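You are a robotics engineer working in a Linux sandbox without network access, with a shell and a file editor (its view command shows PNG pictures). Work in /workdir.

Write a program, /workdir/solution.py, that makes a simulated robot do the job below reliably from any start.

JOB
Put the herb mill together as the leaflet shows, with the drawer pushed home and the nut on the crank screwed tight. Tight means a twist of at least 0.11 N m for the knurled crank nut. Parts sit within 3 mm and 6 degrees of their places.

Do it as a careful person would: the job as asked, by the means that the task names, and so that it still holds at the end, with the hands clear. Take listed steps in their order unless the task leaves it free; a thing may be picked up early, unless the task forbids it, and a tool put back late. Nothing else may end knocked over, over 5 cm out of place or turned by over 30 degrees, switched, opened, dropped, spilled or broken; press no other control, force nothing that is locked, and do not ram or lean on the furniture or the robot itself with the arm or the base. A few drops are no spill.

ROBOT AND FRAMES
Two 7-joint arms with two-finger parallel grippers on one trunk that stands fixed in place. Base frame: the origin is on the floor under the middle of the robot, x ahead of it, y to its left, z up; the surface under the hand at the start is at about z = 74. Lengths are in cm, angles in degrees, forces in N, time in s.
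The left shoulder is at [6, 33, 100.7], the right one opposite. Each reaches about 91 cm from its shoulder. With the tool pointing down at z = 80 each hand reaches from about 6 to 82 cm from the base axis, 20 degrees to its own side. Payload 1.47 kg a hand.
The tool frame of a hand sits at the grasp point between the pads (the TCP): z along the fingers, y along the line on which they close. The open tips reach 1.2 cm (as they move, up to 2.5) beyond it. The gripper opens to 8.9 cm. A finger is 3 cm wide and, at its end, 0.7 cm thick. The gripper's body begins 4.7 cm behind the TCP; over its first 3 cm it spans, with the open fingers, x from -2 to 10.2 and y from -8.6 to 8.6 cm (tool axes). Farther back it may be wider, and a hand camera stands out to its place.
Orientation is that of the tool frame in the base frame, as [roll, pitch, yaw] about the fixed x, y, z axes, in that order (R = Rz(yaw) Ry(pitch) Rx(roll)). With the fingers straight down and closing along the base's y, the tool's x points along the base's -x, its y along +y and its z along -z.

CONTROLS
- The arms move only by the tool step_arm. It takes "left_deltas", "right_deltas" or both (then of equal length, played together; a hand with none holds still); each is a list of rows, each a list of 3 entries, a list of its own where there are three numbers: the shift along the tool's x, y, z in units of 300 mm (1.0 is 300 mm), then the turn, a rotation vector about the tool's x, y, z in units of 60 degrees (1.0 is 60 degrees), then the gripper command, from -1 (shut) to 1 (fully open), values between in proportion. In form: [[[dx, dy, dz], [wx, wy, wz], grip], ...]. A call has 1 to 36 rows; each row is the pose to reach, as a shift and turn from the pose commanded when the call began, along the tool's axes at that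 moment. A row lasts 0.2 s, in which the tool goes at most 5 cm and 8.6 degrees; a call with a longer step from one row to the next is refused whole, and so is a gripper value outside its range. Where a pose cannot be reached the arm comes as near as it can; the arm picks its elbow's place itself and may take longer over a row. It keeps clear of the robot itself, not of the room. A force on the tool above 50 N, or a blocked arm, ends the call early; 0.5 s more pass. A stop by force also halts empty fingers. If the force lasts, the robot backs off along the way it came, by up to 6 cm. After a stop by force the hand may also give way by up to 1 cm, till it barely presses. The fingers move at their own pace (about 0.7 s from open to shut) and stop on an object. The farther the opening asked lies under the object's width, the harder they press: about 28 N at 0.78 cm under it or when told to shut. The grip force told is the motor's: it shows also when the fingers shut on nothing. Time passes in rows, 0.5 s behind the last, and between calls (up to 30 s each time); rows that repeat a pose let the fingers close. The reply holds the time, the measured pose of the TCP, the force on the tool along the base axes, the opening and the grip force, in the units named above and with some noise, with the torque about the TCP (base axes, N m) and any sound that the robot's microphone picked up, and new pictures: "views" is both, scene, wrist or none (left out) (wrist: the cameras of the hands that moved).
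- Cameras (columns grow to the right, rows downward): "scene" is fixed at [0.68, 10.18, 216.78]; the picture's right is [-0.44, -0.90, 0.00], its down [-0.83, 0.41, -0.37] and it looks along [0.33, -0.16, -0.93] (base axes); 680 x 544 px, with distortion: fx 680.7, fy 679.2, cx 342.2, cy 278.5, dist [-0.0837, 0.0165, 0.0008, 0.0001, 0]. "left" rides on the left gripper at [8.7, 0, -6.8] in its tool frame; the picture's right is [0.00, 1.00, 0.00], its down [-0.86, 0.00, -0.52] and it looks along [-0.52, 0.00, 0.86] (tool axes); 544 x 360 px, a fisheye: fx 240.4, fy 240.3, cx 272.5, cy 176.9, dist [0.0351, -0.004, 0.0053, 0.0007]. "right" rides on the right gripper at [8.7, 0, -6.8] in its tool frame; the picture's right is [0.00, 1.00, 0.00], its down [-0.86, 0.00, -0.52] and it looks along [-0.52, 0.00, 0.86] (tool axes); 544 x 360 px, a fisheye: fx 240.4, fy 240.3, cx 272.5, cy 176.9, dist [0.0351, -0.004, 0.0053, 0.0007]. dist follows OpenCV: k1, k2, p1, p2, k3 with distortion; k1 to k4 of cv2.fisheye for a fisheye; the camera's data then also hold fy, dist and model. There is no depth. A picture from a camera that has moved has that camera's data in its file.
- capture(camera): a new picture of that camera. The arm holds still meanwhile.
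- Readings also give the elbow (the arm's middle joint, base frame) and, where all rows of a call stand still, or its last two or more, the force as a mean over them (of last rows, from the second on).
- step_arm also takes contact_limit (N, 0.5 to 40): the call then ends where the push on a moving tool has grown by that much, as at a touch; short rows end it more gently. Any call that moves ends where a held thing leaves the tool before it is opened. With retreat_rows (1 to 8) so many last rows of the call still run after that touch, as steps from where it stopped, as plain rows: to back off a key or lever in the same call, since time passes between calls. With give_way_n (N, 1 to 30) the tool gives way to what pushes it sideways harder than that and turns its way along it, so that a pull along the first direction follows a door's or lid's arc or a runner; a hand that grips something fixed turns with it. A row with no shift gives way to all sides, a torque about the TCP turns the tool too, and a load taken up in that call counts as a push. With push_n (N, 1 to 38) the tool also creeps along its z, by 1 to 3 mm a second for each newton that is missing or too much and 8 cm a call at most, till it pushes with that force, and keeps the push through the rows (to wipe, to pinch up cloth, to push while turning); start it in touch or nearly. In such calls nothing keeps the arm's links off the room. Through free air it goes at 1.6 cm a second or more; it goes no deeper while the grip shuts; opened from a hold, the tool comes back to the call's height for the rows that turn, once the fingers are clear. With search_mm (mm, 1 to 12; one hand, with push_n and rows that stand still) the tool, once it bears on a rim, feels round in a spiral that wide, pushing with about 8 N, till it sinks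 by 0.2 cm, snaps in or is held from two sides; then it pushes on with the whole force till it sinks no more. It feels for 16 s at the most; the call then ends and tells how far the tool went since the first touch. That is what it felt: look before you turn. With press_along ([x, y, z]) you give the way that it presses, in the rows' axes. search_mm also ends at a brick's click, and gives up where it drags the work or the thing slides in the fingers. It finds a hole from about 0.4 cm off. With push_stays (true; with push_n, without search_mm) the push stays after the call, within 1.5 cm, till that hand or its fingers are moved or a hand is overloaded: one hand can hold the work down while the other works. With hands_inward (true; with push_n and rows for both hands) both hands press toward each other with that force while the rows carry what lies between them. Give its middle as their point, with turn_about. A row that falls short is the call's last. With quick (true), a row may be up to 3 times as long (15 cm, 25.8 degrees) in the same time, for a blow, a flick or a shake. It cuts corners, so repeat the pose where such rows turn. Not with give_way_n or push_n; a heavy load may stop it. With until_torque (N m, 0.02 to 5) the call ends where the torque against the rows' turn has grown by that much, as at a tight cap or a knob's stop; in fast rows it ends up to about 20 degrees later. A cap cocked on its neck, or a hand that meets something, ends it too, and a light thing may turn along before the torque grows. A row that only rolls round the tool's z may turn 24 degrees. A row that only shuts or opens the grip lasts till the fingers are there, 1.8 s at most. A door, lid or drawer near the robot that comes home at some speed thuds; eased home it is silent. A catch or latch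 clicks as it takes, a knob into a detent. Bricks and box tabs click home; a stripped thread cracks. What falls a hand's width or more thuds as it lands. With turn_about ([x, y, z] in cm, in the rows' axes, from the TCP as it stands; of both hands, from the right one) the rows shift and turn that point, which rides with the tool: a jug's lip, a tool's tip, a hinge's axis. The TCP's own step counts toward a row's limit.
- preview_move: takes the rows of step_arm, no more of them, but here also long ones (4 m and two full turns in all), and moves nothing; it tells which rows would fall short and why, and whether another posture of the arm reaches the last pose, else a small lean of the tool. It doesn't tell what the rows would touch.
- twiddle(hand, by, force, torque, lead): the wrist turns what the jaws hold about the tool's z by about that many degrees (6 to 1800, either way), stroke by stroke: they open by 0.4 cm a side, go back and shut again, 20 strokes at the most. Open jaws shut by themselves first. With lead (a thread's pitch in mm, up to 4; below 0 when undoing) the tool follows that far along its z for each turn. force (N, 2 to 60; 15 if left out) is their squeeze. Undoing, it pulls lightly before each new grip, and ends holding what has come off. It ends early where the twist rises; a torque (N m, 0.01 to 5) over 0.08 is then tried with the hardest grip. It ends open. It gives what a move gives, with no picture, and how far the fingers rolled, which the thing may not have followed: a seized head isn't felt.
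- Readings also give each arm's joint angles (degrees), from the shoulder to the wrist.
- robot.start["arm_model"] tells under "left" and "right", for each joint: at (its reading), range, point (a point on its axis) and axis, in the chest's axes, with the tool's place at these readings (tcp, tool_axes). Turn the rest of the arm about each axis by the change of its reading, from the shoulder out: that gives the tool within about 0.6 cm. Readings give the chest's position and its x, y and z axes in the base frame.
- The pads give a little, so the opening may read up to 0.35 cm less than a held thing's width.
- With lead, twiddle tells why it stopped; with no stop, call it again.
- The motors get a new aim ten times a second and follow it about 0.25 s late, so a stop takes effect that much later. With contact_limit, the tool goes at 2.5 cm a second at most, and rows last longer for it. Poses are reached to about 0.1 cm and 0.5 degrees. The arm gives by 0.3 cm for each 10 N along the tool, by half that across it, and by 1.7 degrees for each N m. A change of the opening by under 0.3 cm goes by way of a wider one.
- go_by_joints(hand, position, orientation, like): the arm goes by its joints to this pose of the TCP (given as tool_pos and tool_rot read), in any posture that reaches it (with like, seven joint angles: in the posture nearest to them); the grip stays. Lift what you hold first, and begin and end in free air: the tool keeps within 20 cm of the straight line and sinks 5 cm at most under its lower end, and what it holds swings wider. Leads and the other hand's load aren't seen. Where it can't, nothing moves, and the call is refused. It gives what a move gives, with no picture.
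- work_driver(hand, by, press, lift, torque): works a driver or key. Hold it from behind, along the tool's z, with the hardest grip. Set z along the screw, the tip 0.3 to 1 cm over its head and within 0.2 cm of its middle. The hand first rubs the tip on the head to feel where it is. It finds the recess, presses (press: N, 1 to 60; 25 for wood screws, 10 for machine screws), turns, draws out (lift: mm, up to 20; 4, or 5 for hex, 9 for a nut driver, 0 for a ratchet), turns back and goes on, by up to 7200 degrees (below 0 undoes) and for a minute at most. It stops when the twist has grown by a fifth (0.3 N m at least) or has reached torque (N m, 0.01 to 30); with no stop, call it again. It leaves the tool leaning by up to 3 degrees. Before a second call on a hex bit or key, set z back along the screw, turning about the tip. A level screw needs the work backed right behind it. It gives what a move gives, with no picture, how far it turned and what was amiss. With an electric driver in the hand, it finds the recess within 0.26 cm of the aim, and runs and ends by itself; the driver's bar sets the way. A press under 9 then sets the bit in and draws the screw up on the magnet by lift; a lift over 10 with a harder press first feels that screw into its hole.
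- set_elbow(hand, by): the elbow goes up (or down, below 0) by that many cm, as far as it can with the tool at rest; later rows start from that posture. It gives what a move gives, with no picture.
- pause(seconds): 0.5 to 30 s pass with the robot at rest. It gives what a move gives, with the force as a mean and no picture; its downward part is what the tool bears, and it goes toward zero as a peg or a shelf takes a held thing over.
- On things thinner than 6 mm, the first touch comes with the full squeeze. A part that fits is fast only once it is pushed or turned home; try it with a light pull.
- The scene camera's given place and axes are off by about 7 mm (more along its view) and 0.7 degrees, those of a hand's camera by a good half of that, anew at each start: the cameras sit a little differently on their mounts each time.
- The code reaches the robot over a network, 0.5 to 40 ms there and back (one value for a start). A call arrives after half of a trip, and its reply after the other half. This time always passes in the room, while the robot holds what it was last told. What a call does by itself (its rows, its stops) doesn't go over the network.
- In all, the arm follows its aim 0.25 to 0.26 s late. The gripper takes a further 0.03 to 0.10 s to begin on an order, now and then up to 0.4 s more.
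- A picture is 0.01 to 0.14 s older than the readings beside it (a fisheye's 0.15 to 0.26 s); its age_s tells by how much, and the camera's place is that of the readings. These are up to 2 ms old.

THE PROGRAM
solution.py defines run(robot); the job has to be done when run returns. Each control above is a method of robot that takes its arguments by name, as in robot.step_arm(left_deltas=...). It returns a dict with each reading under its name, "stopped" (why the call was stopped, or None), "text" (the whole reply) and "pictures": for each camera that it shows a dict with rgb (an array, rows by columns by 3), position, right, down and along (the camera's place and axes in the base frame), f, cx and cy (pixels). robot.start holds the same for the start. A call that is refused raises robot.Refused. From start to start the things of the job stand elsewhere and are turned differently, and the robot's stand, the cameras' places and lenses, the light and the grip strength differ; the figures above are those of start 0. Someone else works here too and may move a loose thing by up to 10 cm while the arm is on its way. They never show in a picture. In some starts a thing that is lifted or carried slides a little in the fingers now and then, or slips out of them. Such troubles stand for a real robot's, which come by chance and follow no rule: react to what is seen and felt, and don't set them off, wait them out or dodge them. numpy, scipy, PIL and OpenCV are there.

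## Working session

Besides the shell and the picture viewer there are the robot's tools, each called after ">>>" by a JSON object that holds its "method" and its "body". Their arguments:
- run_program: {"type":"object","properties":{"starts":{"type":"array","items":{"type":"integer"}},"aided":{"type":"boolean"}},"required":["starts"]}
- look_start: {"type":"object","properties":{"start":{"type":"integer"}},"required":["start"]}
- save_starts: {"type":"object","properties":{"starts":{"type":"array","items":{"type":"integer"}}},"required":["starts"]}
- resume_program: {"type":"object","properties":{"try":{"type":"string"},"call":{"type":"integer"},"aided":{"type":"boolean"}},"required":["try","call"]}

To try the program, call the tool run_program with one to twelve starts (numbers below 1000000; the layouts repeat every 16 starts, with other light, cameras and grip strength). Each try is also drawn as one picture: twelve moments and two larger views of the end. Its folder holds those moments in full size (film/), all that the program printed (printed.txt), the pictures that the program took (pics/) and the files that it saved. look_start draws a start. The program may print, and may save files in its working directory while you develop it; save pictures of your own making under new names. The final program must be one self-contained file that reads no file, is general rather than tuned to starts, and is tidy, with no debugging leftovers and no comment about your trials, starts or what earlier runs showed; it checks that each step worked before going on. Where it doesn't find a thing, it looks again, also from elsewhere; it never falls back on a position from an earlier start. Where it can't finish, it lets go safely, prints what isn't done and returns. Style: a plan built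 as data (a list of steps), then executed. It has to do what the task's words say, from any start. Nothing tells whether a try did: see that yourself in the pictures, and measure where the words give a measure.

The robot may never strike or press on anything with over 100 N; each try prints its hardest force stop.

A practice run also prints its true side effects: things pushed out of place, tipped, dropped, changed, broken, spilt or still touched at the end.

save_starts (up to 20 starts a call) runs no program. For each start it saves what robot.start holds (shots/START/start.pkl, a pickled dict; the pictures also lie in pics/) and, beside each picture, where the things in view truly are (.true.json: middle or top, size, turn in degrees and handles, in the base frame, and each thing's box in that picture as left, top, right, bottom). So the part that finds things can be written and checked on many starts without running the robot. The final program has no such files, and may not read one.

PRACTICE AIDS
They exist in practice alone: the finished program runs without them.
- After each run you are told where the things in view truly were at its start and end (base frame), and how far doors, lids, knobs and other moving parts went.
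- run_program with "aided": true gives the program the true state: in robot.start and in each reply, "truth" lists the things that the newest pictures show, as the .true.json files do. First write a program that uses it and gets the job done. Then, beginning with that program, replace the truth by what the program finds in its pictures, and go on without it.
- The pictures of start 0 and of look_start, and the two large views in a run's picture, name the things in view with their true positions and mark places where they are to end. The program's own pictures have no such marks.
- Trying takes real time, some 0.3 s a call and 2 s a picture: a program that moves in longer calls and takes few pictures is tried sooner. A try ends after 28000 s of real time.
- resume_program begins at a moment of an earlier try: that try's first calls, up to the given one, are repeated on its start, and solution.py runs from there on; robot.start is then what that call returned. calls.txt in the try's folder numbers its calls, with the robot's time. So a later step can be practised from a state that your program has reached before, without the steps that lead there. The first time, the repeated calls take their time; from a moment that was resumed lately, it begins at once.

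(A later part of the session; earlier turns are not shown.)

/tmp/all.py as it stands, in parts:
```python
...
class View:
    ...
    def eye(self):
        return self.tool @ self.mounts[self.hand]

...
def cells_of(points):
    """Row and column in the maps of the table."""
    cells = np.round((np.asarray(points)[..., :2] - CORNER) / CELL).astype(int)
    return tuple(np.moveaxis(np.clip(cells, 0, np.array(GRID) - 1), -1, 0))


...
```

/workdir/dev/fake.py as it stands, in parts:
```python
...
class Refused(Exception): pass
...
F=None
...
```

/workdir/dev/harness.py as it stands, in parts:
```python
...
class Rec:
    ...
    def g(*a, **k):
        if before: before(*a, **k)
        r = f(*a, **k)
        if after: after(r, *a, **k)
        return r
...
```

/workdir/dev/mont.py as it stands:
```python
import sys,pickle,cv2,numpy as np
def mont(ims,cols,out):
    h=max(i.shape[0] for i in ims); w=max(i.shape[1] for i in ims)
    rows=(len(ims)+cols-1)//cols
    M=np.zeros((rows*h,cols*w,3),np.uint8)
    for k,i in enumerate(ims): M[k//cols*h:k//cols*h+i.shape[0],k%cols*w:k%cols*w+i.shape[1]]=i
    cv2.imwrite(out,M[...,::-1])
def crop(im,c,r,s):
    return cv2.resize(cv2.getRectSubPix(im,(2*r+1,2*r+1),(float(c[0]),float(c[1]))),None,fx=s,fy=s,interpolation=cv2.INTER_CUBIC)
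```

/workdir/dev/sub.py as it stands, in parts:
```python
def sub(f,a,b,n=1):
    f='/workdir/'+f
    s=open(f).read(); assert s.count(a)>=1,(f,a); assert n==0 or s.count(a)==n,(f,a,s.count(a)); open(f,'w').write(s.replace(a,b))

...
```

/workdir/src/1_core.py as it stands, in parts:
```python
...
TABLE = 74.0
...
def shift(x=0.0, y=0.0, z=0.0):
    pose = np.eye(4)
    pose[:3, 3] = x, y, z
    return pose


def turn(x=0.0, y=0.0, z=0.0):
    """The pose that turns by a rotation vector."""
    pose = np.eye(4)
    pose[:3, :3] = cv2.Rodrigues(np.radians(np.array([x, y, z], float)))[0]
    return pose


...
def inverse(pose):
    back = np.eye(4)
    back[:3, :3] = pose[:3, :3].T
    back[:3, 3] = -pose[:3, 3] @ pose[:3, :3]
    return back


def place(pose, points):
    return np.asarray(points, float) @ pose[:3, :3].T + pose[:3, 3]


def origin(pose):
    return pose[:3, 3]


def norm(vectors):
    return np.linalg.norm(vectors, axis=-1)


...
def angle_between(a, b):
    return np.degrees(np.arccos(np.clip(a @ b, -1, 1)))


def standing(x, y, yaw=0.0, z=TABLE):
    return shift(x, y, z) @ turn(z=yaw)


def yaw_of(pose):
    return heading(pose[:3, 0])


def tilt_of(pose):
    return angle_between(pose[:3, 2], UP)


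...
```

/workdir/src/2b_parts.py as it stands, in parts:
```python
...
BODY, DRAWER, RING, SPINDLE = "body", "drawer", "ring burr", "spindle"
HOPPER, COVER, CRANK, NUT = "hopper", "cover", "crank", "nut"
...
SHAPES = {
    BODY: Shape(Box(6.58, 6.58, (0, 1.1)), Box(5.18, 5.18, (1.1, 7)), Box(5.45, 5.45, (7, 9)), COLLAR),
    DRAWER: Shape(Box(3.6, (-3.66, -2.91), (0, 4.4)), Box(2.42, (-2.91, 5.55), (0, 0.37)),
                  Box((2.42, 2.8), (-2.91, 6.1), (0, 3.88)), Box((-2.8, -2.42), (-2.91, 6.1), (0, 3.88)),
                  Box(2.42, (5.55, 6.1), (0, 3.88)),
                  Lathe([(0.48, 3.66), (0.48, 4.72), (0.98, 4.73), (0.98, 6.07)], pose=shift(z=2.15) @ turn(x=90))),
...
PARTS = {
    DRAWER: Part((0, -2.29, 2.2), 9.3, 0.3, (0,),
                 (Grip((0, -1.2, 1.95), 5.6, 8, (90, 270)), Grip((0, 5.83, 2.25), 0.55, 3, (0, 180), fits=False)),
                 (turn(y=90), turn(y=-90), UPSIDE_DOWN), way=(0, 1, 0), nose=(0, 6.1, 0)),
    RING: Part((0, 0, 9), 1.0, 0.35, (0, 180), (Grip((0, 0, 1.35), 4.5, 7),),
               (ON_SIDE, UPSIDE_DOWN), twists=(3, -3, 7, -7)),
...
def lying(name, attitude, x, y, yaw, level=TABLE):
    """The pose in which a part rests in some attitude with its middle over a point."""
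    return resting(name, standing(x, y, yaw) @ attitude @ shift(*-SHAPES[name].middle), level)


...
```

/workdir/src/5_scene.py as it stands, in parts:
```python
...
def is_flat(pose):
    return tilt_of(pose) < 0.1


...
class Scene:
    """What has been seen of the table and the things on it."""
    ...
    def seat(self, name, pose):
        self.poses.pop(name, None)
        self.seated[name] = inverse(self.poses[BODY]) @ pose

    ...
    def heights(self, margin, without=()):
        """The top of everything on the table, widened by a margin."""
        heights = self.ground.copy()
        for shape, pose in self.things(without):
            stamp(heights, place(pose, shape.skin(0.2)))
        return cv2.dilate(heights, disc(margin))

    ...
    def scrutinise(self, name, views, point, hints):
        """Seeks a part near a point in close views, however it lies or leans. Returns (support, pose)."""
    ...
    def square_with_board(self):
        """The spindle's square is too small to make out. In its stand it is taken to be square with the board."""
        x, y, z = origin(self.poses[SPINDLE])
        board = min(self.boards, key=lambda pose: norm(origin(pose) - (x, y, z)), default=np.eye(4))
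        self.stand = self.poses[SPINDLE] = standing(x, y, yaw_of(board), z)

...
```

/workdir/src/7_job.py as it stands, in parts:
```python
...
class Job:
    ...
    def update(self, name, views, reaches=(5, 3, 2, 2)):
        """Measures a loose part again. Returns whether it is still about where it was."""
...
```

```bash
cd /workdir && cat dev/fake.py dev/all.sh dev/harness.py build.sh
```

```text
"""kinematic stand-in: vision replaced by truth"""
from off import *
import off, copy, traceback
from scipy.spatial.transform import Rotation as Rot
from ik import ARM
SC={}
for k in (0,1): SC.update(pickle.load(open(f'/tmp/scenes{k}.pkl','rb')))
SC={int(d.split('start')[1])%16:v for d,v in SC.items()}
cal=pickle.load(open('/tmp/cal.pkl','rb'))
LENS=dict(f=240.4,fy=240.3,cx=272.5,cy=176.9,dist=[0.0351,-0.004,0.0053,0.0007])
class Refused(Exception): pass
class Fake:
    Refused=Refused
    def __init__(s,lay,seed=0,verbose=False):
        s.D,s.T=SC[lay]; s.rng=np.random.default_rng(seed+100*lay); s.verbose=verbose
        s.P={n:p.copy() for n,p in s.D['poses'].items()}; s.P[BODY]=true_pose(BODY,s.T)
        if is_flat(s.P[RING]): s.P[RING]=true_pose(RING,s.T)
        st=pickle.load(open(f'/workdir/shots/{lay}/start.pkl','rb'))
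        s.tool={h:pose_of(st,h) for h in HANDS}; s.aim=dict(s.tool); s.w={h:8.9 for h in HANDS}; s.hold={}; s.t=0; s.calls=0; s.pics=0; s.notes=[]; s.turned=0; s.on=set(); s.minsep=99
        s.q={h:ARM[h].ik(np.array(st[h+'_joint angles']),s.tool[h]) for h in HANDS}; s.ey=(0,''); s.qmax=np.zeros(7); s.gos=0; s.side=(0,'')
        if seed: s.displace()
        s.start=s.reply(None)
    def displace(s):
        n=s.rng.choice([DRAWER,RING,HOPPER,COVER,CRANK,NUT,BODY])
        S=Scene(); S.__dict__.update(s.D); S.poses=s.P
        for _ in range(200):
            p=shift(*s.rng.uniform(3,10)*towards(s.rng.uniform(0,360)))@s.P[n]@turn(z=s.rng.uniform(-25,25)); pts=place(p,SHAPES[n].points); g=S.ground[cells_of(pts)]
            if g.max()==g.min()<75 and (S.heights(0.5,[n])[cells_of(pts)]<75).all() if setattr(S,'complete',True) is None else 0:
                if S.table[cells_of(pts)].all() and (n!=BODY or g.max()==74): s.P[n]=standing(*origin(p)[:2],yaw_of(p),g.max()); s.note(f'displaced {n}',False); return
    def note(s,m,bad=True):
        if m not in s.notes[-3:]: s.notes.append(m)
        if s.verbose: print(f'[{s.t:.0f}]',m)
    def reply(s,stopped,text=''):
        r=dict(time=s.t,stopped=stopped,text=text)
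        for h in HANDS:
            r[h+'_tool_pos']=origin(s.tool[h]).tolist(); r[h+'_tool_rot']=Rot.from_matrix(s.tool[h][:3,:3]).as_euler('xyz',degrees=True).tolist(); r[h+'_grip_width']=s.w[h]; r[h+'_joint angles']=s.q[h].tolist(); r[h+'_elbow']=ARM[h].fk(s.q[h])[1][3].tolist()
            r[h+'_ft_force']=[0,0,0]; r[h+'_ft_torque']=[0,0,0]
        return r
    def capture(s,camera): s.pics+=1; s.t+=.5; return dict(pictures={camera:dict(rgb=np.zeros((360,544,3),np.uint8),**LENS)})
    def things(s,skip):
        return [(n,SHAPES[n],p) for n,p in s.P.items() if n not in skip]+[('stand',STAND,s.D['stand'])]
    def collide(s,h,careful):
        held=s.hold.get(h); cl=place(s.tool[h],hand_cloud(round(s.w[h],1)))
        tag=sys._getframe(); names=[]
        while tag: names.append(tag.f_code.co_name); tag=tag.f_back
        ctx='/'.join(n for n in names[::-1] if hasattr(Job,n))
        if os.environ.get('FAST'): return ctx
        for what,pts in [('hand',cl)]+([(held[0],place(s.P[held[0]],SHAPES[held[0]].skin(.4)))] if held else []):
            if (s.D['ground'][cells_of(pts)]-pts[:,2]).max()>(0.02 if what=='hand' else .45): s.note(f'HIT {h} {what} ground in {ctx}')
            for n,sh,p in s.things([held[0]] if held else []):
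                if what!='hand' and (careful or (n=='stand' and what==SPINDLE) or not names.count('travel')): continue
                if norm(pts-origin(p)).min()<15 and sh.holds(place(inverse(p),pts),-.08).any():
                    if n==BODY and 'draw_body' in ctx and 'travel' not in ctx or n==DRAWER and 'push_drawer' in ctx and 'travel' not in ctx: continue
                    s.note(f'HIT {h} {what} {n} in {ctx}')
        o=place(s.tool[OTHER[h]],hand_cloud(round(s.w[OTHER[h]],1)))[::9]
        if norm(origin(s.tool['left'])-origin(s.tool['right']))<45:
            from scipy.spatial import cKDTree
            d=cKDTree(o).query(cl[::5])[0].min(); s.minsep=min(s.minsep,d)
            if d<1: s.note(f'HANDS {d:.0f} in {ctx}')
        return ctx
    def step_arm(s,left_deltas=None,right_deltas=None,**o):
        s.calls+=1; R={h:r for h,r in (('left',left_deltas),('right',right_deltas)) if r}; base=dict(s.aim); stopped=None; text=''
        for h,r in R.items():
            assert 1<=len(r)<=36; prev=np.eye(4)
            for a,b,g in r:
                p=shift(*np.array(a)*30)@turn(*np.array(b)*60); d=inverse(prev)@p; rv=turn_of(d); prev=p
                if norm(origin(d))>5 or norm(rv)>(24 if norm(rv[:2])<.01 else 8.6): raise Refused(f'step too long {origin(d)} {rv}')
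        for i in range(len(next(iter(R.values())))):
            dt=.2
            for h,r in R.items():
                a,b,g=r[i]; p=base[h]@shift(*np.array(a)*30)@turn(*np.array(b)*60); d=origin(p)-origin(s.tool[h])
                if 'contact_limit' in o: dt=max(dt,norm(d)/2.5)
                if norm(wrist_of(h,p))>63.8: text='out of reach'; s.note(f'FAR {h} {norm(wrist_of(h,p)):.0f} '+s.collide(h,1))
                if abs(twist(h,p))>170 and s.calls>2: s.note(f'TWIST {h} '+s.collide(h,1))
                held=s.hold.get(h)
                if held:
                    n,rel=held; q=p@rel
                    if 'contact_limit' in o:
                        onmill=norm((origin(q)-origin(s.P[BODY]))[:2])<1 and n!=DRAWER
                        floor=TABLE+(PARTS[n].seat[2]+(.82 if n==NUT else 0)) if onmill else 75 if n==SPINDLE else s.D['ground'][cells_of(origin(q))]
                        if q[2,3]<floor and d[2]<-.01: p=shift(z=floor-q[2,3])@p; stopped='force'
                        if n==NUT and onmill and d[2]>0 and s.turned>100: p=s.tool[h]; stopped='force'
                    if n==NUT and norm((origin(q)-origin(s.P[BODY]))[:2])<1:
                        by=turn_of(inverse(s.tool[h])@p)[2]; s.turned+=by
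                        if s.turned>2300 and 'until_torque' in o: stopped='torque'
                        if s.turned>2600 and 'until_torque' not in o: s.P[CRANK]=shift(*origin(s.P[CRANK]))@turn(z=yaw_of(s.P[CRANK])-by)
                    s.P[n]=p@rel
                s.tool[h]=s.aim[h]=p; want=(g+1)/2*8.9
                if held and want>s.w[h]: del s.hold[h]; s.w[h]=want
                elif not held:
                    if want<s.w[h]-.01 and len(r)==1:
                        for n in PARTS:
                            for gr in PARTS[n].grips:
                                loc=place(inverse(s.P[n]),place(p,(0,0,tip(gr.width))))
                                if norm(loc[:2]-gr.spot)<.5 and min(abs(loc[2]-np.array(gr.heights)))<.35 and want<gr.width<s.w[h] and h not in s.hold: s.hold[h]=(n,inverse(p)@s.P[n]); s.w[h]=gr.width; s.t+=.7
                    if h not in s.hold: s.w[h]=want
                ctx=s.collide(h,'contact_limit' in o); s.follow(h,ctx)
                if ctx.endswith('draw_body') and abs(d[2])<.01 and not o and norm(d)<.61 and len(r)>2:
                    s.pushed=getattr(s,'pushed',0)+norm(d)
                    if s.pushed>1.3: s.P[BODY]=shift(*d)@s.P[BODY]
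                if ctx.endswith('draw_body') and 'contact_limit' in o: s.pushed=0
                if ctx.endswith('push_drawer_home') and 'contact_limit' in o and abs(d[2])<.01:
                    y=place(inverse(s.P[BODY]),origin(p))[1]+7.55
                    if y>-2.29: s.tool[h]=s.aim[h]=shift(*(-2.29-y)*s.P[BODY][:3,1])@p; y=-2.29; stopped='force'
                    s.P[DRAWER]=s.P[BODY]@shift(0,max(y,place(inverse(s.P[BODY]),origin(s.P[DRAWER]))[1]),2.2)
            s.t+=dt
            if stopped: break
        s.t+=.5
        return s.reply(stopped,text)
    def follow(s,h,ctx):
        s.q[h]=q=ARM[h].ik(s.q[h],s.tool[h]); P=ARM[h].fk(q)[1]
        if s.calls<3: return
        s.qmax=np.maximum(s.qmax,np.abs(q))
        if h=='left': s.ey=max(s.ey,(P[3][1],ctx))
        n=np.cross(UP,P[4]-SHOULDER[h]); s.side=max(s.side,(abs((P[3]-SHOULDER[h])@n/norm(n)),ctx))
        if s.verbose>1: print(h,ctx,origin(s.tool[h]),q.round(),P[3].round())
    def go_by_joints(s,hand,position,orientation,like):
        G=shift(*position)@turn(z=orientation[2])@turn(y=orientation[1])@turn(x=orientation[0]); q=np.array(like,float)
        for p in between(ARM[hand].fk(q)[0],G,3,8): q=ARM[hand].ik(q,p)
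        if s.verbose: print('GO',hand,s.q[hand].round(),q.round())
        s.t+=1+np.abs(q-s.q[hand]).max()/40; s.q[hand]=q; s.tool[hand]=s.aim[hand]=G; s.gos+=1; s.calls+=1
        return s.reply(None)
    def set_elbow(s,hand,by):
        q=s.q[hand]; W=np.ones(7)
        for _ in range(200):
            T,P,A=ARM[hand].fk(q); J=np.vstack([np.cross(A,(origin(T)-P)/100).T,A.T]); n=np.linalg.svd(J)[2][-1]
            z=[ARM[hand].fk(q+k*n)[1][3][2] for k in (-2,0,2)]; k=int(np.argmax(z))
            if k==1: break
            q=ARM[hand].ik(q+2*(k-1)*n,s.tool[hand])
        if s.verbose: print('ELBOW',hand,s.q[hand].round(),q.round())
        s.q[hand]=q; s.t+=2; s.gos+=100; return s.reply(None)
    def twiddle(s,hand,**o): s.t+=10; s.turned=3000; s.hold.pop(hand,None); s.w[hand]=3.6; return s.reply('the twist at the wrist rose to the torque asked for')
F=None
def measure(self,name,views,pose,slack,reaches=(5,3,2,2),pivot=None,held=()):
    p=F.P[name]; vis=any(v.shows(place(p,SHAPES[name].points)).mean()>.25 for v in views)
    if not vis: F.note(f'UNSEEN {name} {max(v.shows(place(p,SHAPES[name].points)).mean() for v in views):.2f} in {sys._getframe(1).f_code.co_name} {[x[0] for x in F.hold.values()]}')
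    if name in (HOPPER,COVER,NUT) and tilt_of(p)<.1 and tilt_of(pose)<.1: p=standing(*origin(p)[:2],yaw_of(pose),p[2,3])
    if name==CRANK and abs(wrap(yaw_of(p)-yaw_of(pose)))>12: return pose,.1
    return (p.copy(),.8) if norm(origin(p)-origin(pose))<1.6 else (pose,.1)
def map_table(self,views):
    for k in ('ground','table','bare','boards'): setattr(self,k,F.D[k])
    F.t+=2.5
def find_parts(self,views,least):
    F.t+=12
    for n in PARTS:
        if n not in self.seated: self.poses[n]=F.P[n].copy()
    if SPINDLE not in self.seated: self.square_with_board()
    return []
Scene.measure=measure; Scene.map_table=map_table; Scene.find_parts=find_parts; Scene.search_body=lambda s,v:F.P[BODY].copy(); Scene.best_turn=lambda s,n,v,p,c:p
off.fit=lambda views,shape,pose,*a,**k:(F.P[BODY].copy(),.8)
off.label_evidence=lambda v,b:float(b[:3,0]@F.P[BODY][:3,0])
def go(lay,seed=0,verbose=False):
    global F
    F=Fake(lay,seed,verbose); off.print=lambda m:F.note('> '+m); t=time.time(); log=[]
    for k in ('pick','draw_body','put_down'):
        if not hasattr(Job,'_'+k):
            setattr(Job,'_'+k,getattr(Job,k))
    def pick(s,name,goals,fitting):
        r=s._pick(name,goals,fitting)
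        if r: log.append(f"{name[:3]}{'' if fitting else '~'}{s.held.hand[0].upper()}"+(f"{tilt_of(turn(x=180)@s.held.tool):.0f}" if tilt_of(turn(x=180)@s.held.tool)>1 else ''))
        return r
    def draw(s,site,hand,a,b): log.append(f'push{hand[0].upper()}{norm(origin(site)-origin(s.scene.pose(BODY))):.0f}'); return s._draw_body(site,hand,a,b)
    Job.pick=pick; Job.draw_body=draw
    try: run(F)
    except Exception: F.note(traceback.format_exc())
    B=F.P[BODY]; e=max(norm(origin(F.P[n])-place(B,PARTS[n].seat)) for n in PARTS)
    print(f'L{lay} s{seed} t={F.t:.0f} calls={F.calls} pics={F.pics} cpu={time.time()-t:.0f} err={e:.2f} crank={wrap(yaw_of(F.P[CRANK])-yaw_of(B)):.0f} site=({B[0,3]:.0f},{B[1,3]:.0f}) sep={F.minsep:.0f}',' '.join(log))
    print(f'      elbow y {F.ey[0]:.0f} {F.ey[1]} | side {F.side[0]:.0f} {F.side[1]} | qmax {F.qmax.round()} gos {F.gos}')
    for m in F.notes[:14]:
        if 'put together' not in m: print('      ',m)
    sys.stdout.flush()
if __name__=='__main__':
    for seed in eval(sys.argv[2]) if len(sys.argv)>2 else [0]:
        for lay in eval(sys.argv[1]): go(lay,seed,int(sys.argv[3]) if len(sys.argv)>3 else 0)
#!/bin/bash
cd /workdir/dev
(OMP_NUM_THREADS=1 python3 fake.py 'range(0,16,2)' "${1:-[0]}" > /tmp/f0.txt 2>&1 & OMP_NUM_THREADS=1 python3 fake.py 'range(1,16,2)' "${1:-[0]}" > /tmp/f1.txt 2>&1; wait); cat /tmp/f0.txt /tmp/f1.txt | grep -v "HANDS 1 in tighten" | sed 's/slide_drawer_in/sdi/g; s/bring\///g; s/\/travel//g' | cut -c1-200


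# ======== DEV HARNESS
import pickle as _pk, time as _tm, builtins as _bi, traceback as _tb, sys as _sys
np.set_printoptions(precision=2, suppress=True, linewidth=200)
def _ctx():
    f = _sys._getframe(); n = []
    while f:
        if hasattr(Job, f.f_code.co_name) and f.f_code.co_name not in ('__init__', 'travel', 'bring'): n.append(f.f_code.co_name)
        f = f.f_back
    return '/'.join(n[::-1][-3:])
class Rec:
    def __init__(s, r):
        s.r = r; s.Refused = r.Refused; s.start = r.start; s.log = [('start', {}, r.start)]; s.truth = {}; s.t = 0; s.t0 = _tm.time(); s.note(r.start); s.meas = []
    def note(s, rep):
        for x in rep.get('truth') or []: s.truth[x['name']] = x
        s.t = rep.get('time', s.t)
    def __getattr__(s, n):
        def f(**k):
            rep = getattr(s.r, n)(**k); s.note(rep); rep['tag'] = _ctx(); s.log.append((n, k, rep))
            if n != 'capture':
                extra = [l.split('; the commanded')[0][:150] for l in rep['text'].split('\n') if not l.startswith(('left_', 'right_', 'chest', 'time', 'pictures')) and 'so far' not in l and 'joints allow' not in l and l.strip()]
                o = {a: b for a, b in k.items() if 'deltas' not in a and a not in ('position', 'orientation', 'like')}
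                hs = [h for h in HANDS if h + '_deltas' in k or k.get('hand') == h]
                if o or extra or any(norm(rep[h + '_ft_force']) > 4 for h in HANDS):
                    print('     ', n[:4], rep['tag'], o, *[f"{h[0]} {np.array(rep[h + '_tool_pos'])} F{rep[h + '_ft_force']} w{rep[h + '_grip_width']}" for h in hs], extra)
            return rep
        return f
    def save(s):
        _pk.dump(s.log, open('rec.pkl', 'wb')); _pk.dump(s.meas, open('meas.pkl', 'wb'))
REC = None
def print(*a):
    with open('log.txt', 'a') as f: _bi.print(f"[{REC.t:4.0f} #{len(REC.log)-1}]", *a, file=f)
    if len(a) == 1: _bi.print(f"[{REC.t:.0f}]", *a)
TRUE = {BODY: 'herb mill body', DRAWER: 'powder drawer', RING: 'ring burr', SPINDLE: 'burr spindle', HOPPER: 'brass hopper', COVER: 'hopper cover', CRANK: 'mill crank', NUT: 'knurled crank nut'}
PERIOD = {BODY: 360, DRAWER: 360, RING: 180, SPINDLE: 90, HOPPER: 1e-3, COVER: 1e-3, CRANK: 360, NUT: 1e-3}
def true_pose(name):
    t = REC.truth.get(TRUE[name])
    if t is None: return None
    return standing(*t['centre'][:2], t['yaw'], t['foot_top_z'][0]) @ shift(x=-3.7 * (name == CRANK))
def _err(name, pose):
    T = true_pose(name)
    if T is None or pose is None: return ''
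    return f"err {np.r_[origin(pose) - origin(T), wrap(yaw_of(pose) - yaw_of(T), PERIOD[name])]} truetilt {REC.truth[TRUE[name]]['tilt']}"
def _spy(cls, name, after=None, before=None):
    f = getattr(cls, name)
    def g(*a, **k):
        if before: before(*a, **k)
        r = f(*a, **k)
        if after: after(r, *a, **k)
        return r
    setattr(cls, name, g)
def _measure(r, s, name, views, pose, slack, *a, **k):
    who = _sys._getframe(2).f_code.co_name
    if who in ('find_part', '<lambda>'): return
    REC.meas.append((len(REC.log) - 1, who, name, pose, slack, r, dict(s.poses), dict(s.seated), dict(views[0].mounts), s.stand))
    print('   measure', who, name, f'{r[1]:.2f}', origin(r[0]), f'yaw {yaw_of(r[0]):.1f} tilt {tilt_of(r[0]):.1f} moved', origin(r[0]) - origin(pose), _err(name, r[0]))
_spy(Scene, 'measure', _measure)
_spy(Scene, 'find_part', lambda r, s, name, *a: print('   found', name, f'{r[0]:.2f}', '' if r[1] is None else f'{origin(r[1])} tilt {tilt_of(r[1]):.0f}', _err(name, r[1])))
_spy(Job, 'study_body', lambda r, s, *a: print('   body', origin(s.scene.pose(BODY)), round(yaw_of(s.scene.pose(BODY)), 1), _err(BODY, s.scene.pose(BODY))))
_spy(Job, 'pick', lambda r, s, name, goals, fitting: print('  PICK', name, fitting, r and f'{s.held.hand} lean {tilt_of(turn(x=180) @ s.held.tool):.0f} twist {twist(s.held.hand, s.arms.aim[s.held.hand]):.0f} w {s.arms.width(s.held.hand)} goal {origin(s.held.goal)} {s.arms.reading[s.held.hand + "_joint angles"]}', _err(name, s.arms.pose(s.held.hand) @ inverse(s.held.tool)) if r else ''))
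_spy(Job, 'insert', lambda r, s, seat, *a, **k: print('  INSERTED', s.held.name, origin(inverse(seat) @ s.arms.pose(s.held.hand) @ inverse(s.held.tool))))
_spy(Job, 'draw_body', None, lambda s, site, hand, *a: print('  DRAW', hand, origin(s.scene.pose(BODY)), '->', origin(site)))
for _n in ('survey', 'recover', 'slide_drawer_in', 'push_drawer_home', 'mount', 'start_nut', 'tighten_nut', 'turn_crank', 'inspect', 'set_aside'):
    _spy(Job, _n, None, lambda s, *a, _n=_n: print(' STEP', _n, a[0] if a else '', f'real {_tm.time() - REC.t0:.0f}'))
PLAN = [Step(p.task, getattr(Job, p.skill.__name__), p.arguments) for p in PLAN]
_run = run
def run(robot):
    global REC
    REC = Rec(robot)
    try: _run(REC)
    except Exception: print(_tb.format_exc()); raise
    finally: print('end', ''); REC.save()
#!/bin/bash
cd /workdir
cat src/1_core.py src/2_shapes.py src/2b_parts.py src/3_vision.py src/4_arms.py src/5_scene.py src/6_planning.py src/7_job.py > solution.py
[ "$1" = dev ] && cat dev/harness.py >> solution.py
python3 -c "import ast;ast.parse(open('solution.py').read())" && wc -l solution.py
```

```bash
cd /workdir && cat dev/off.py dev/sub.py && ls /tmp/*.pkl && ls runs | tail -12 && cat dev/t9.py
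```

```text
import pickle,glob,sys,time,json,os
sys.path.insert(0,'/workdir/dev')
_src=''.join(open(f).read() for f in sorted(glob.glob('/workdir/src/[1-9]*.py')))
exec(compile(_src,'/tmp/all.py','exec')); open('/tmp/all.py','w').write(_src)
from mont import mont
np.set_printoptions(precision=2, suppress=True, linewidth=200)
TRUE = {BODY: 'herb mill body', DRAWER: 'powder drawer', RING: 'ring burr', SPINDLE: 'burr spindle', HOPPER: 'brass hopper', COVER: 'hopper cover', CRANK: 'mill crank', NUT: 'knurled crank nut'}
PERIOD={BODY:360,DRAWER:360,RING:180,SPINDLE:90,HOPPER:1e-3,COVER:1e-3,CRANK:360,NUT:1e-3}
def true_pose(name,truth):
    t = truth.get(TRUE.get(name,name))
    if t is None: return None
    return standing(*t['centre'][:2], t['yaw'], t['foot_top_z'][0]) @ shift(x=-3.7 * (name == CRANK))
def pose_of(r,hand):
    a,b,c=r[hand+'_tool_rot']; return shift(*r[hand+'_tool_pos'])@turn(z=c)@turn(y=b)@turn(x=a)
def load(d,only=None):
    L=pickle.load(open(d+'/rec.pkl','rb')); mounts={h:MOUNT.copy() for h in HANDS}; V=[]; truth={}
    for i,(n,k,r) in enumerate(L):
        for x in r.get('truth') or []: truth[x['name']]=x
        if 'left_tool_pos' in r: last=r
        if n=='capture' and (only is None or only(i,r)):
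            h=k['camera']; v=View(r['pictures'][h],h,pose_of(last,h),last[h+'_grip_width'],mounts); v.tag=r.get('tag',''); v.truth=dict(truth); v.call=i; V.append(v)
    return V,mounts
def err(name,pose,truth):
    T=true_pose(name,truth); return np.r_[origin(pose)-origin(T),wrap(yaw_of(pose)-yaw_of(T),PERIOD[name]),tilt_of(pose)-truth[TRUE[name]]['tilt']]
def overlay(v,items,size=400,covers=(),full=False,gamma=.7):
    U=[];C=[]
    for shape,pose in items:
        p,g,gap,cl=v.match(shape,pose,2,covers); U.append(v.project(p)); C.append(cl*np.exp(-.5*(gap/.8)**2))
    u=np.vstack(U); c=np.concatenate(C); rgb=v.lens['rgb']
    if full or not len(u): im=cv2.resize(rgb,None,fx=size/544,fy=size/544,interpolation=cv2.INTER_CUBIC); q=(u+.5)*size/544-.5
    else:
        lo,hi=u.min(0),u.max(0); ctr=np.round((lo+hi)/2); r=int((hi-lo).max()/2+8); k=size/(2*r+1)
        im=cv2.resize(cv2.getRectSubPix(rgb,(2*r+1,2*r+1),tuple(map(float,ctr))),(size,size),interpolation=cv2.INTER_CUBIC); q=(u-ctr+r+.5)*k-.5
    im=(255*(im/255.)**gamma).astype(np.uint8)
    for a,w in zip(q,c): cv2.circle(im,(int(round(a[0]*8)),int(round(a[1]*8))),9,(int(255*(1-w)),int(255*w),0),-1,cv2.LINE_AA,3)
    return im
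COL=sorted(glob.glob('/workdir/runs/01[34]_start*'))
def sub(f,a,b,n=1):
    f='/workdir/'+f
    s=open(f).read(); assert s.count(a)>=1,(f,a); assert n==0 or s.count(a)==n,(f,a,s.count(a)); open(f,'w').write(s.replace(a,b))

def cut(f,a,b,new):
    f='/workdir/'+f; s=open(f).read(); assert s.count(a)==1,(a,s.count(a)); i=s.index(a); j=s.index(b,i+1) if b else len(s); open(f,'w').write(s[:i]+new+s[j:])
/tmp/cal.pkl
/tmp/s103.pkl
/tmp/scenes0.pkl
/tmp/scenes1.pkl
015_start0
015_start12
015_start3
015_start8
016_start101
016_start103
016_start106
016_start107
016_start109
016_start110
016_start97
016_start98
from off import *
d='/workdir/runs/016_start103'
M=pickle.load(open(d+'/meas.pkl','rb')); m=[x for x in M if x[0]==310][0]
V,mounts=load(d,lambda i,r:294<=i<=306); mounts.update(m[8])
S=Scene(); S.poses=m[6]; S.seated=m[7]; S.stand=m[9]; S.map_table(V); S.complete=True
print(S.poses.keys(),[ (origin(b),yaw_of(b)) for b in S.boards]); pickle.dump(S.__dict__,open('/tmp/s103.pkl','wb'))
sp=plan_spots(S,NUT,S.pose(BODY),NOWHERE); print({h:len(v) for h,v in sp.items()})
pose=S.pose(NUT); print(place(inverse(S.boards[0]),origin(pose)),place(inverse(S.boards[1]),origin(pose)))
around={margin:S.heights(margin,[NUT]) for margin in (0,.3)}
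for hand in HANDS:
  for cost,grip,tool in grasps_of(NUT,False):
    at=pose@tool
    if reachable(hand,at) and reachable(hand,shift(z=5)@at):
        print(hand,round(cost),round(twist(hand,at)),round(tilt_of(turn(x=180)@at)),[round(max(lift_needed(around[m],at,hand_cloud(w)) for w in (5,2.8)),2) for m in around])
```

```bash
cd /workdir/dev && python3 - <<'E'
from sub import *
f='dev/fake.py'
sub(f,"if norm(loc[:2]-gr.spot)<.5 and min(abs(loc[2]-np.array(gr.heights)))<.35 and want<gr.width<s.w[h] and h not in s.hold: s.hold[h]=(n,inverse(p)@s.P[n]); s.w[h]=gr.width; s.t+=.7",
"if norm(loc-gr.spot)<1.25 and want<gr.width<s.w[h] and h not in s.hold: s.hold[h]=(n,inverse(p)@s.P[n]); s.w[h]=gr.width; s.t+=.7; s.fall=s.rng.integers(3,16) if s.rng.random()<DROP and s.drops<3 else 1e9")
sub(f,"if held and want>s.w[h]: del s.hold[h]; s.w[h]=want",
"""if held and ('contact_limit' not in o) and s.P[held[0]][2,3]>TABLE+3 and 'travel' in s.context(): s.fall-=1
                if held and want>s.w[h]: del s.hold[h]; s.w[h]=want; s.settle(held[0])
                elif held and s.fall<0: del s.hold[h]; s.w[h]=0; s.drop(held[0])""")
sub(f,"    def note(s,m,bad=True):","""    def context(s):
        tag=sys._getframe(); names=[]
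        while tag: names.append(tag.f_code.co_name); tag=tag.f_back
        return names
    def scene(s):
        S=Scene(); S.__dict__.update(s.D); S.poses=s.P; S.seated={}; S.complete=True; return S
    def settle(s,n):
        p=s.P[n]
        if norm((origin(p)-origin(s.P[BODY]))[:2])<(8 if n==DRAWER else 1) or tilt_of(p)<1:
            if tilt_of(p)<1: s.P[n]=standing(*origin(p)[:2],yaw_of(p),p[2,3])
            return
        mid=place(p,SHAPES[n].middle); att=min([np.eye(4),*PARTS[n].fallen],key=lambda a:abs(tilt_of(a)-tilt_of(p))+(0 if n not in (CRANK,DRAWER) else angle_between(a[2,:3],p[2,:3])))
        yaw=min(range(0,360,2),key=lambda y:angle_between((turn(z=y)@att)[:3,2],p[:3,2])+(0 if n not in (CRANK,DRAWER) and tilt_of(att)>1 else angle_between((turn(z=y)@att)[:3,0],p[:3,0])))
        s.P[n]=lying(n,att,*mid[:2],yaw,s.D['ground'][cells_of(mid)])
        if tilt_of(att)<.1: s.P[n]=standing(*origin(s.P[n])[:2],yaw_of(s.P[n]),s.D['ground'][cells_of(mid)])
        s.note(f'settled {n} from tilt {tilt_of(p):.0f} to {tilt_of(s.P[n]):.0f}')
    def drop(s,n):
        s.drops+=1; S=s.scene(); H=S.heights(0.0,[n]); mid=place(s.P[n],SHAPES[n].middle)
        A=PARTS[n].fallen*(n!=DRAWER); att=np.eye(4) if n!=SPINDLE and (not A or s.rng.random()>TUMBLE) else A[s.rng.integers(len(A))]
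        for k in range(999):
            xy=mid[:2]+s.rng.normal(size=2)*(1.5+k*.05); p=lying(n,att,*xy,s.rng.uniform(0,360)); pts=place(p,SHAPES[n].points); g=H[cells_of(pts)]
            if g.max()==g.min()<75 and S.table[cells_of(pts)].all():
                s.P[n]=shift(z=g.max()-74)@p
                if tilt_of(att)<.1: s.P[n]=standing(*origin(p)[:2],yaw_of(p),g.max())
                s.note(f'dropped {n} at {origin(s.P[n]).round()} tilt {tilt_of(att):.0f}'); return
    def note(s,m,bad=True):""")
sub(f,"s.on=set();","s.on=set(); s.drops=0; s.fall=1e9;")
sub(f,"class Refused(Exception): pass","class Refused(Exception): pass\nDROP=float(os.environ.get('DROP',0)); TUMBLE=float(os.environ.get('TUMBLE',.5))")
sub(f,"""floor=TABLE+(PARTS[n].seat[2]+(.82 if n==NUT else 0)) if onmill else 75 if n==SPINDLE else s.D['ground'][cells_of(origin(q))]
                        if q[2,3]<floor and d[2]<-.01: p=shift(z=floor-q[2,3])@p; stopped='force'""",
"""floor=TABLE+(PARTS[n].seat[2]+(.82 if n==NUT else 0)) if onmill else 75 if n==SPINDLE and tilt_of(q)<5 else s.D['ground'][cells_of(origin(q))]
                        low=q[2,3] if tilt_of(q)<1 else place(q,SHAPES[n].points)[:,2].min()
                        if low<floor and d[2]<-.01: p=shift(z=floor-low)@p; stopped='force'""")
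sub(f,"    if SPINDLE not in self.seated: self.square_with_board()","    if SPINDLE not in self.seated and is_flat(self.poses[SPINDLE]): self.square_with_board()")
sub(f,"Scene.measure=measure;","def scrutinise(self,name,views,point,hints):\n    F.t+=8; return (.8,F.P[name].copy()) if norm((place(F.P[name],SHAPES[name].middle)-point)[:2])<9 else (.1,np.eye(4))\nScene.scrutinise=scrutinise; Scene.measure=measure;")
sub(f,"for m in F.notes[:14]:","for m in F.notes[:24]:")
E
time FAST=1 ./all.sh
```

```text
L0 s0 t=1107 calls=354 pics=123 cpu=47 err=0.35 crank=-90 site=(48,0) sep=99 pushR10 dra~L draL rinR spiL hopR covR craR nutR
      elbow y 39 mount/fetch/pick/pick/park | side 7 survey/tour | qmax [ 45.  51.  38. 159.  98.  76. 114.] gos 21
       > screw the nut tight: the fingers missed the nut
       > Not done: screw the nut tight; turn the crank to the side; check the finished mill
L2 s0 t=1150 calls=368 pics=125 cpu=60 err=0.35 crank=-90 site=(52,4) sep=99 cra~R pushL9 dra~L draR rinL spiL hopR covR craR nutR
      elbow y 38 tighten_nut/find_crank/look/park | side 12 survey/park | qmax [ 82.  59.  64. 163.  91.  86. 140.] gos 23
       > screw the nut tight: the fingers missed the nut
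       > Not done: screw the nut tight; turn the crank to the side; check the finished mill
L4 s0 t=1065 calls=349 pics=119 cpu=46 err=0.35 crank=45 site=(59,-4) sep=99 rin~R dra~R8 draL rinL spiL hopR covR craR nutR
      elbow y 36 mount/fetch/glance/look/park | side 11 push_drawer_home | qmax [ 77.  60.  77. 163.  96.  85. 157.] gos 22
       > screw the nut tight: the fingers missed the nut
       > Not done: screw the nut tight; turn the crank to the side; check the finished mill
L6 s0 t=1074 calls=349 pics=121 cpu=33 err=0.35 crank=0 site=(54,-3) sep=99 dra~L draR rin~L16 rinL spiL hopL covR craR nutR
      elbow y 40 mount/fetch/pick/pick | side 13 sdi/fetch/pick/pick/park | qmax [ 61.  57.  54. 160. 100.  89. 139.] gos 20
       > screw the nut tight: the fingers missed the nut
       > Not done: screw the nut tight; turn the crank to the side; check the finished mill
L8 s0 t=1117 calls=351 pics=119 cpu=31 err=0.35 crank=90 site=(43,10) sep=99 dra~L draR rinL spiL hopL covR craL nut~R16 nutR
      elbow y 41 sdi/fetch/set_aside/pick/pick | side 18 push_drawer_home/look/park | qmax [ 86.  58. 109. 160.  81.  87. 148.] gos 121
       > screw the nut tight: the fingers missed the nut
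       > Not done: screw the nut tight; turn the crank to the side; check the finished mill
L10 s0 t=1121 calls=354 pics=125 cpu=55 err=0.35 crank=-135 site=(52,10) sep=99 hop~L pushL9 draL rin~L8 rinL spiL hopR covR craR nutR
      elbow y 39 tighten_nut/find_crank/look/park | side 9 mount/fetch/glance/look | qmax [ 62.  51.  57. 162.  84.  88. 150.] gos 15
       > screw the nut tight: the fingers missed the nut
       > Not done: screw the nut tight; turn the crank to the side; check the finished mill
L12 s0 t=1071 calls=346 pics=119 cpu=43 err=0.35 crank=-45 site=(45,-0) sep=99 draL rin~L8 rinL spiL hopR covR cra~R craR nutR
      elbow y 45 mount/fetch/pick/pick | side 18 survey/park | qmax [ 90.  62.  85. 164. 101.  93. 137.] gos 20
       > screw the nut tight: the fingers missed the nut
       > Not done: screw the nut tight; turn the crank to the side; check the finished mill
L14 s0 t=1194 calls=382 pics=131 cpu=53 err=0.35 crank=180 site=(52,10) sep=99 dra~L cra~R pushL19 draL rin~L16 rinL spiL hopR cov~R16 covR craR nutR
      elbow y 37 mount/fetch/pick/pick | side 11 mount/fetch/glance/look | qmax [ 85.  57.  83. 163.  83.  88. 141.] gos 19
       > screw the nut tight: the fingers missed the nut
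       > Not done: screw the nut tight; turn the crank to the side; check the finished mill
L1 s0 t=1166 calls=376 pics=129 cpu=54 err=0.35 crank=135 site=(58,0) sep=99 pushR12 draL rin~L24 rinL spiL hopR cov~R16 covR cra~R16 craR nutR
      elbow y 48 mount/fetch/set_aside/put_down | side 10 mount/fetch/set_aside/put_down | qmax [ 69.  57.  74. 159.  93.  88. 136.] gos 121
       > screw the nut tight: the fingers missed the nut
       > Not done: screw the nut tight; turn the crank to the side; check the finished mill
L3 s0 t=1068 calls=349 pics=119 cpu=50 err=0.35 crank=135 site=(58,-1) sep=99 hop~R draL rinR spiL hopL covR cra~L8 craR nutR
      elbow y 36 tighten_nut/find_crank/look/park | side 13 survey/park | qmax [ 81.  56.  64. 161.  94.  85. 139.] gos 20
       > screw the nut tight: the fingers missed the nut
       > Not done: screw the nut tight; turn the crank to the side; check the finished mill
L5 s0 t=1167 calls=371 pics=127 cpu=55 err=0.35 crank=90 site=(52,10) sep=99 pushL10 draL rin~L8 rinL spiL hopR cov~L8 covR cra~L craR nutR
      elbow y 43 sdi/fetch/pick/pick | side 9 survey/park | qmax [ 83.  62.  81. 161.  84.  90. 141.] gos 17
       > screw the nut tight: the fingers missed the nut
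       > Not done: screw the nut tight; turn the crank to the side; check the finished mill
L7 s0 t=1184 calls=383 pics=129 cpu=45 err=0.35 crank=-135 site=(55,8) sep=99 rin~L cra~L pushL21 draL rinL spiL hopR cov~L24 covR craR nut~R8 nutR
      elbow y 37 mount/fetch/glance/look/park | side 10 survey/park | qmax [ 86.  63.  84. 163.  85.  91. 140.] gos 19
       > screw the nut tight: the fingers missed the nut
       > Not done: screw the nut tight; turn the crank to the side; check the finished mill
L9 s0 t=1084 calls=351 pics=123 cpu=44 err=0.35 crank=-135 site=(58,-2) sep=99 rin~R pushR9 draL rinL spiL hopR covR craR nutR
      elbow y 38 survey/tour | side 10 push_drawer_home | qmax [ 55.  45.  50. 162.  95.  83. 111.] gos 22
       > screw the nut tight: the fingers missed the nut
       > Not done: screw the nut tight; turn the crank to the side; check the finished mill
L11 s0 t=1120 calls=363 pics=127 cpu=54 err=0.35 crank=90 site=(56,-4) sep=99 pushR12 draL rin~R16 rinL spiL hopR covR cra~R craR nutR
      elbow y 39 survey/tour | side 7 tighten_nut/find_crank/look/park | qmax [ 47.  49.  47. 164.  99.  80. 112.] gos 20
       > screw the nut tight: the fingers missed the nut
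       > Not done: screw the nut tight; turn the crank to the side; check the finished mill
L13 s0 t=1156 calls=373 pics=129 cpu=52 err=0.35 crank=135 site=(56,4) sep=99 cra~L pushL18 draL rin~L8 rinL spiL hop~R24 hopR covR craL nutR
      elbow y 40 survey/tour | side 8 mount/fetch/set_aside/put_down/release | qmax [ 81.  58.  74. 159.  90.  87. 118.] gos 19
       > screw the nut tight: the fingers missed the nut
       > Not done: screw the nut tight; turn the crank to the side; check the finished mill
L15 s0 t=1104 calls=339 pics=121 cpu=44 err=0.35 crank=-135 site=(48,14) sep=99 pushL9 draL rinL spiL hopR covR craR nutR
      elbow y 41 sdi/fetch/pick/pick | side 7 recover/survey/tour | qmax [ 65.  57.  50. 162.  78.  89. 141.] gos 18
       > screw the nut tight: the fingers missed the nut
       > Not done: screw the nut tight; turn the crank to the side; check the finished mill
real	6m39.629s
user	12m26.801s
sys	0m5.880s
```

```bash
cd /workdir/dev && python3 - <<'E'
from sub import *
f='dev/fake.py'
sub(f,"""                        for n in PARTS:
                            for gr in PARTS[n].grips:""","""                        for n in list(PARTS)[::-1]:
                            for gr in PARTS[n].grips:""")
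E
time DROP=0.35 ./all.sh
```

```text
Still running in the background as job /tmp/bash_jobs.1000/cdfda858a053 (pid 5611).
```

```bash
cat /tmp/bash_jobs.1000/cdfda858a053/stdout | grep -v "elbow y"
```

```text
L0 s0 t=717 calls=259 pics=80 cpu=43 err=0.07 crank=3 site=(48,0) sep=1 pushR10 dra~L draL draL rinR spiL hopR covR craR craR nutR
       dropped drawer at [58. 21. 75.] tilt 0
       > slide the drawer into the body: the drawer slipped out of the fingers
       dropped crank at [ 44. -25.  74.] tilt 0
       > put the crank on the square: the crank slipped out of the fingers
L2 s0 t=852 calls=302 pics=96 cpu=59 err=0.07 crank=4 site=(52,4) sep=1 cra~R pushL9 dra~L draR dra~R draR draR draR rinL spiL hopR covR craR nutR
       dropped drawer at [65.  1. 74.] tilt 0
       HIT right hand drawer in sdi/present
       HIT right hand drawer in sdi/present/check_hold
       > slide the drawer into the body: the drawer slipped out of the fingers
       FAR right 64 recover/survey/park
       dropped drawer at [ 52. -11.  74.] tilt 0
       dropped drawer at [66. -5. 74.] tilt 0
       > slide the drawer into the body: the drawer slipped out of the fingers
       FAR right 64 recover/survey/park
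L4 s0 t=796 calls=278 pics=91 cpu=60 err=0.07 crank=4 site=(59,-4) sep=2 rin~R dra~R8 draL rinL rin~R164 rin~L90 rinR spiL hopR covR craR nutR nutR
       dropped ring burr at [ 63. -13.  76.] tilt 180
       > seat the ring burr in the notches: the ring burr slipped out of the fingers
       settled ring burr from tilt 90 to 90
       dropped ring burr at [43.  5. 74.] tilt 0
       dropped nut at [ 62. -16.  74.] tilt 0
       > start the nut on its thread: the nut slipped out of the fingers
L6 s0 t=729 calls=252 pics=87 cpu=58 err=0.07 crank=3 site=(54,-3) sep=1 dra~L draR rin~L16 rinL rin~L148 rinL spiL hopL covR craR nutR
       dropped drawer at [38. 19. 74.] tilt 0
       HIT left hand drawer in sdi/fetch/set_aside/put_down
       HIT left hand drawer in sdi/fetch/set_aside/put_down/check_hold
       > slide the drawer into the body: the drawer slipped out of the fingers
       dropped ring burr at [54. 34. 77.] tilt 180
       > seat the ring burr in the notches: the ring burr slipped out of the fingers
       dropped ring burr at [54. 46. 74.] tilt 0
L8 s0 t=791 calls=276 pics=89 cpu=52 err=0.07 crank=4 site=(43,10) sep=1 dra~L dra~L draR rinL spiL hopL covR covR craL cra~L craR nut~R16 nutR
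       dropped drawer at [51. 22. 74.] tilt 0
       > slide the drawer into the body: the drawer slipped out of the fingers
       dropped cover at [ 58. -20.  75.] tilt 0
       > put the cover on: the cover slipped out of the fingers
       dropped crank at [46. -1. 74.] tilt 0
       > put the crank on the square: the crank slipped out of the fingers
L10 s0 t=730 calls=274 pics=78 cpu=65 err=0.07 crank=4 site=(52,10) sep=1 hop~L pushL9 draL rin~L8 rinL rin~R148 rin~L90 rinL spiL hopR covR craR nutR
       dropped ring burr at [41.  0. 76.] tilt 180
       > seat the ring burr in the notches: the ring burr slipped out of the fingers
       settled ring burr from tilt 72 to 90
       settled ring burr from tilt 20 to 0
L12 s0 t=748 calls=270 pics=89 cpu=55 err=0.07 crank=4 site=(45,-0) sep=1 draL rin~L8 rinL rin~L148 rinL spiL hopR covR cra~R craR cra~R craR nutR
       dropped ring burr at [46. 15. 76.] tilt 180
       > seat the ring burr in the notches: the ring burr slipped out of the fingers
       dropped ring burr at [43. 17. 74.] tilt 0
       dropped crank at [ 40. -12.  74.] tilt 0
       > put the crank on the square: the crank slipped out of the fingers
L14 s0 t=924 calls=325 pics=104 cpu=77 err=0.07 crank=4 site=(52,10) sep=1 dra~L cra~R pushL19 draL draL rin~L16 rinL spiL hopR cov~R16 covR craR cra~L164 cra~R90 craL nutR
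       dropped drawer at [66.  7. 74.] tilt 0
       HIT left hand drawer in sdi/present
       HIT left hand drawer in sdi/present/check_hold
       > slide the drawer into the body: the drawer slipped out of the fingers
       dropped crank at [51.  1. 80.] tilt 160
       > put the crank on the square: the crank slipped out of the fingers
       settled crank from tilt 72 to 90
       dropped crank at [44. -3. 74.] tilt 0
       HIT right hand crank in mount/fetch/set_aside/put_down
       HIT right hand crank in mount/fetch/set_aside/put_down/check_hold
       > put the crank on the square: the crank slipped out of the fingers
L1 s0 t=847 calls=187 pics=135 cpu=77 err=50.76 crank=-138 site=(58,0) sep=13 pushR12 draL rin~L24 rinL rinL spiL
       dropped ring burr at [59. 21. 75.] tilt 0
       > seat the ring burr in the notches: the ring burr slipped out of the fingers
       dropped spindle at [60. 13. 76.] tilt 96
       > set the spindle through the ring: the spindle slipped out of the fingers
       > set the spindle through the ring: no hand can take the spindle
       > Not done: set the spindle through the ring; put the hopper on; put the cover on; put the crank on the square; start the nut on its thread; screw the nut tight; turn the crank to the side; che
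L3 s0 t=800 calls=184 pics=121 cpu=67 err=40.61 crank=-178 site=(58,-1) sep=13 hop~R draL rinR spiL spi~L90 spiR70 spiL70
       dropped spindle at [78.  9. 76.] tilt 96
       > set the spindle through the ring: the spindle slipped out of the fingers
       settled spindle from tilt 96 to 96
       dropped spindle at [ 48. -12.  76.] tilt 96
       dropped spindle at [48. -2. 76.] tilt 96
       > set the spindle through the ring: the spindle slipped out of the fingers
       > set the spindle through the ring: no hand can take the spindle
       > Not done: set the spindle through the ring; put the hopper on; put the cover on; put the crank on the square; start the nut on its thread; screw the nut tight; turn the crank to the side; che
L5 s0 t=932 calls=263 pics=139 cpu=331 err=47.17 crank=96 site=(52,10) sep=7 pushL10 draL rin~L8 rinL spiL hopR cov~L8 covR
       dropped cover at [55. -2. 76.] tilt 180
       > put the cover on: the cover slipped out of the fingers
       settled cover from tilt 180 to 180
       > put the cover on: the fingers missed the cover
       > Not done: put the cover on; put the crank on the square; start the nut on its thread; screw the nut tight; turn the crank to the side; check the finished mill
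L7 s0 t=1071 calls=290 pics=151 cpu=108 err=33.20 crank=-49 site=(55,8) sep=7 rin~L cra~L pushL21 draL rinL spiL spiL70 hopR cov~L24
       dropped spindle at [61. 17. 76.] tilt 96
       > set the spindle through the ring: the spindle slipped out of the fingers
       dropped cover at [69. -8. 78.] tilt 141
       > put the cover on: the cover slipped out of the fingers
       settled cover from tilt 141 to 141
       > put the cover on: the fingers missed the cover
       > Not done: put the cover on; put the crank on the square; start the nut on its thread; screw the nut tight; turn the crank to the side; check the finished mill
L9 s0 t=792 calls=278 pics=93 cpu=43 err=0.07 crank=4 site=(58,-2) sep=1 rin~R pushR9 draL rinL rinR spiL spiL70 hopR covR craR cra~R70 craL nutR
       dropped ring burr at [44.  3. 74.] tilt 0
       > seat the ring burr in the notches: the ring burr slipped out of the fingers
       dropped spindle at [59. 11. 76.] tilt 96
       > set the spindle through the ring: the spindle slipped out of the fingers
       dropped crank at [ 59. -12.  75.] tilt 90
       > put the crank on the square: the crank slipped out of the fingers
L11 s0 t=987 calls=334 pics=109 cpu=84 err=0.07 crank=4 site=(56,-4) sep=1 pushR12 draL dra~R8 draR rin~R16 rinL rin~R90 rinL rin~L148 rin~R90 rinR spiL hopR covR cra~R craR nutR
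       dropped drawer at [43. -0. 74.] tilt 0
       HIT left hand drawer in sdi/present
       HIT left hand drawer in sdi/present/check_hold
       > slide the drawer into the body: the drawer slipped out of the fingers
       dropped ring burr at [65. -8. 76.] tilt 90
       > seat the ring burr in the notches: the ring burr slipped out of the fingers
       settled ring burr from tilt 20 to 0
       dropped ring burr at [44. -5. 76.] tilt 180
       settled ring burr from tilt 72 to 90
L13 s0 t=826 calls=290 pics=97 cpu=68 err=0.07 crank=4 site=(56,4) sep=1 cra~L pushL18 draL draL rin~L8 rinL spiL hop~R24 hopR hop~L148 hopL covR craL nutR
       dropped drawer at [54. 28. 74.] tilt 0
       > slide the drawer into the body: the drawer slipped out of the fingers
       dropped hopper at [64. 14. 80.] tilt 180
       HIT right hand spindle in mount/present
       HIT right hand spindle in mount/present/check_hold
       > put the hopper on: the hopper slipped out of the fingers
       HIT right hand spindle in recover/survey/park
       dropped hopper at [45. 13. 74.] tilt 0
L15 s0 t=786 calls=277 pics=92 cpu=47 err=0.07 crank=4 site=(48,14) sep=1 pushL9 draL draL rinL spiL hopR hopL covR craR cra~L craR nutR
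       dropped drawer at [40. 37. 74.] tilt 0
       > slide the drawer into the body: the drawer slipped out of the fingers
       dropped hopper at [45.  0. 74.] tilt 0
       HIT right hand spindle in mount/present
       HIT right hand spindle in mount/present/check_hold
       > put the hopper on: the hopper slipped out of the fingers
       HIT right hand spindle in recover/survey/park
       dropped crank at [48.  4. 74.] tilt 0
       > put the crank on the square: the crank slipped out of the fingers
```

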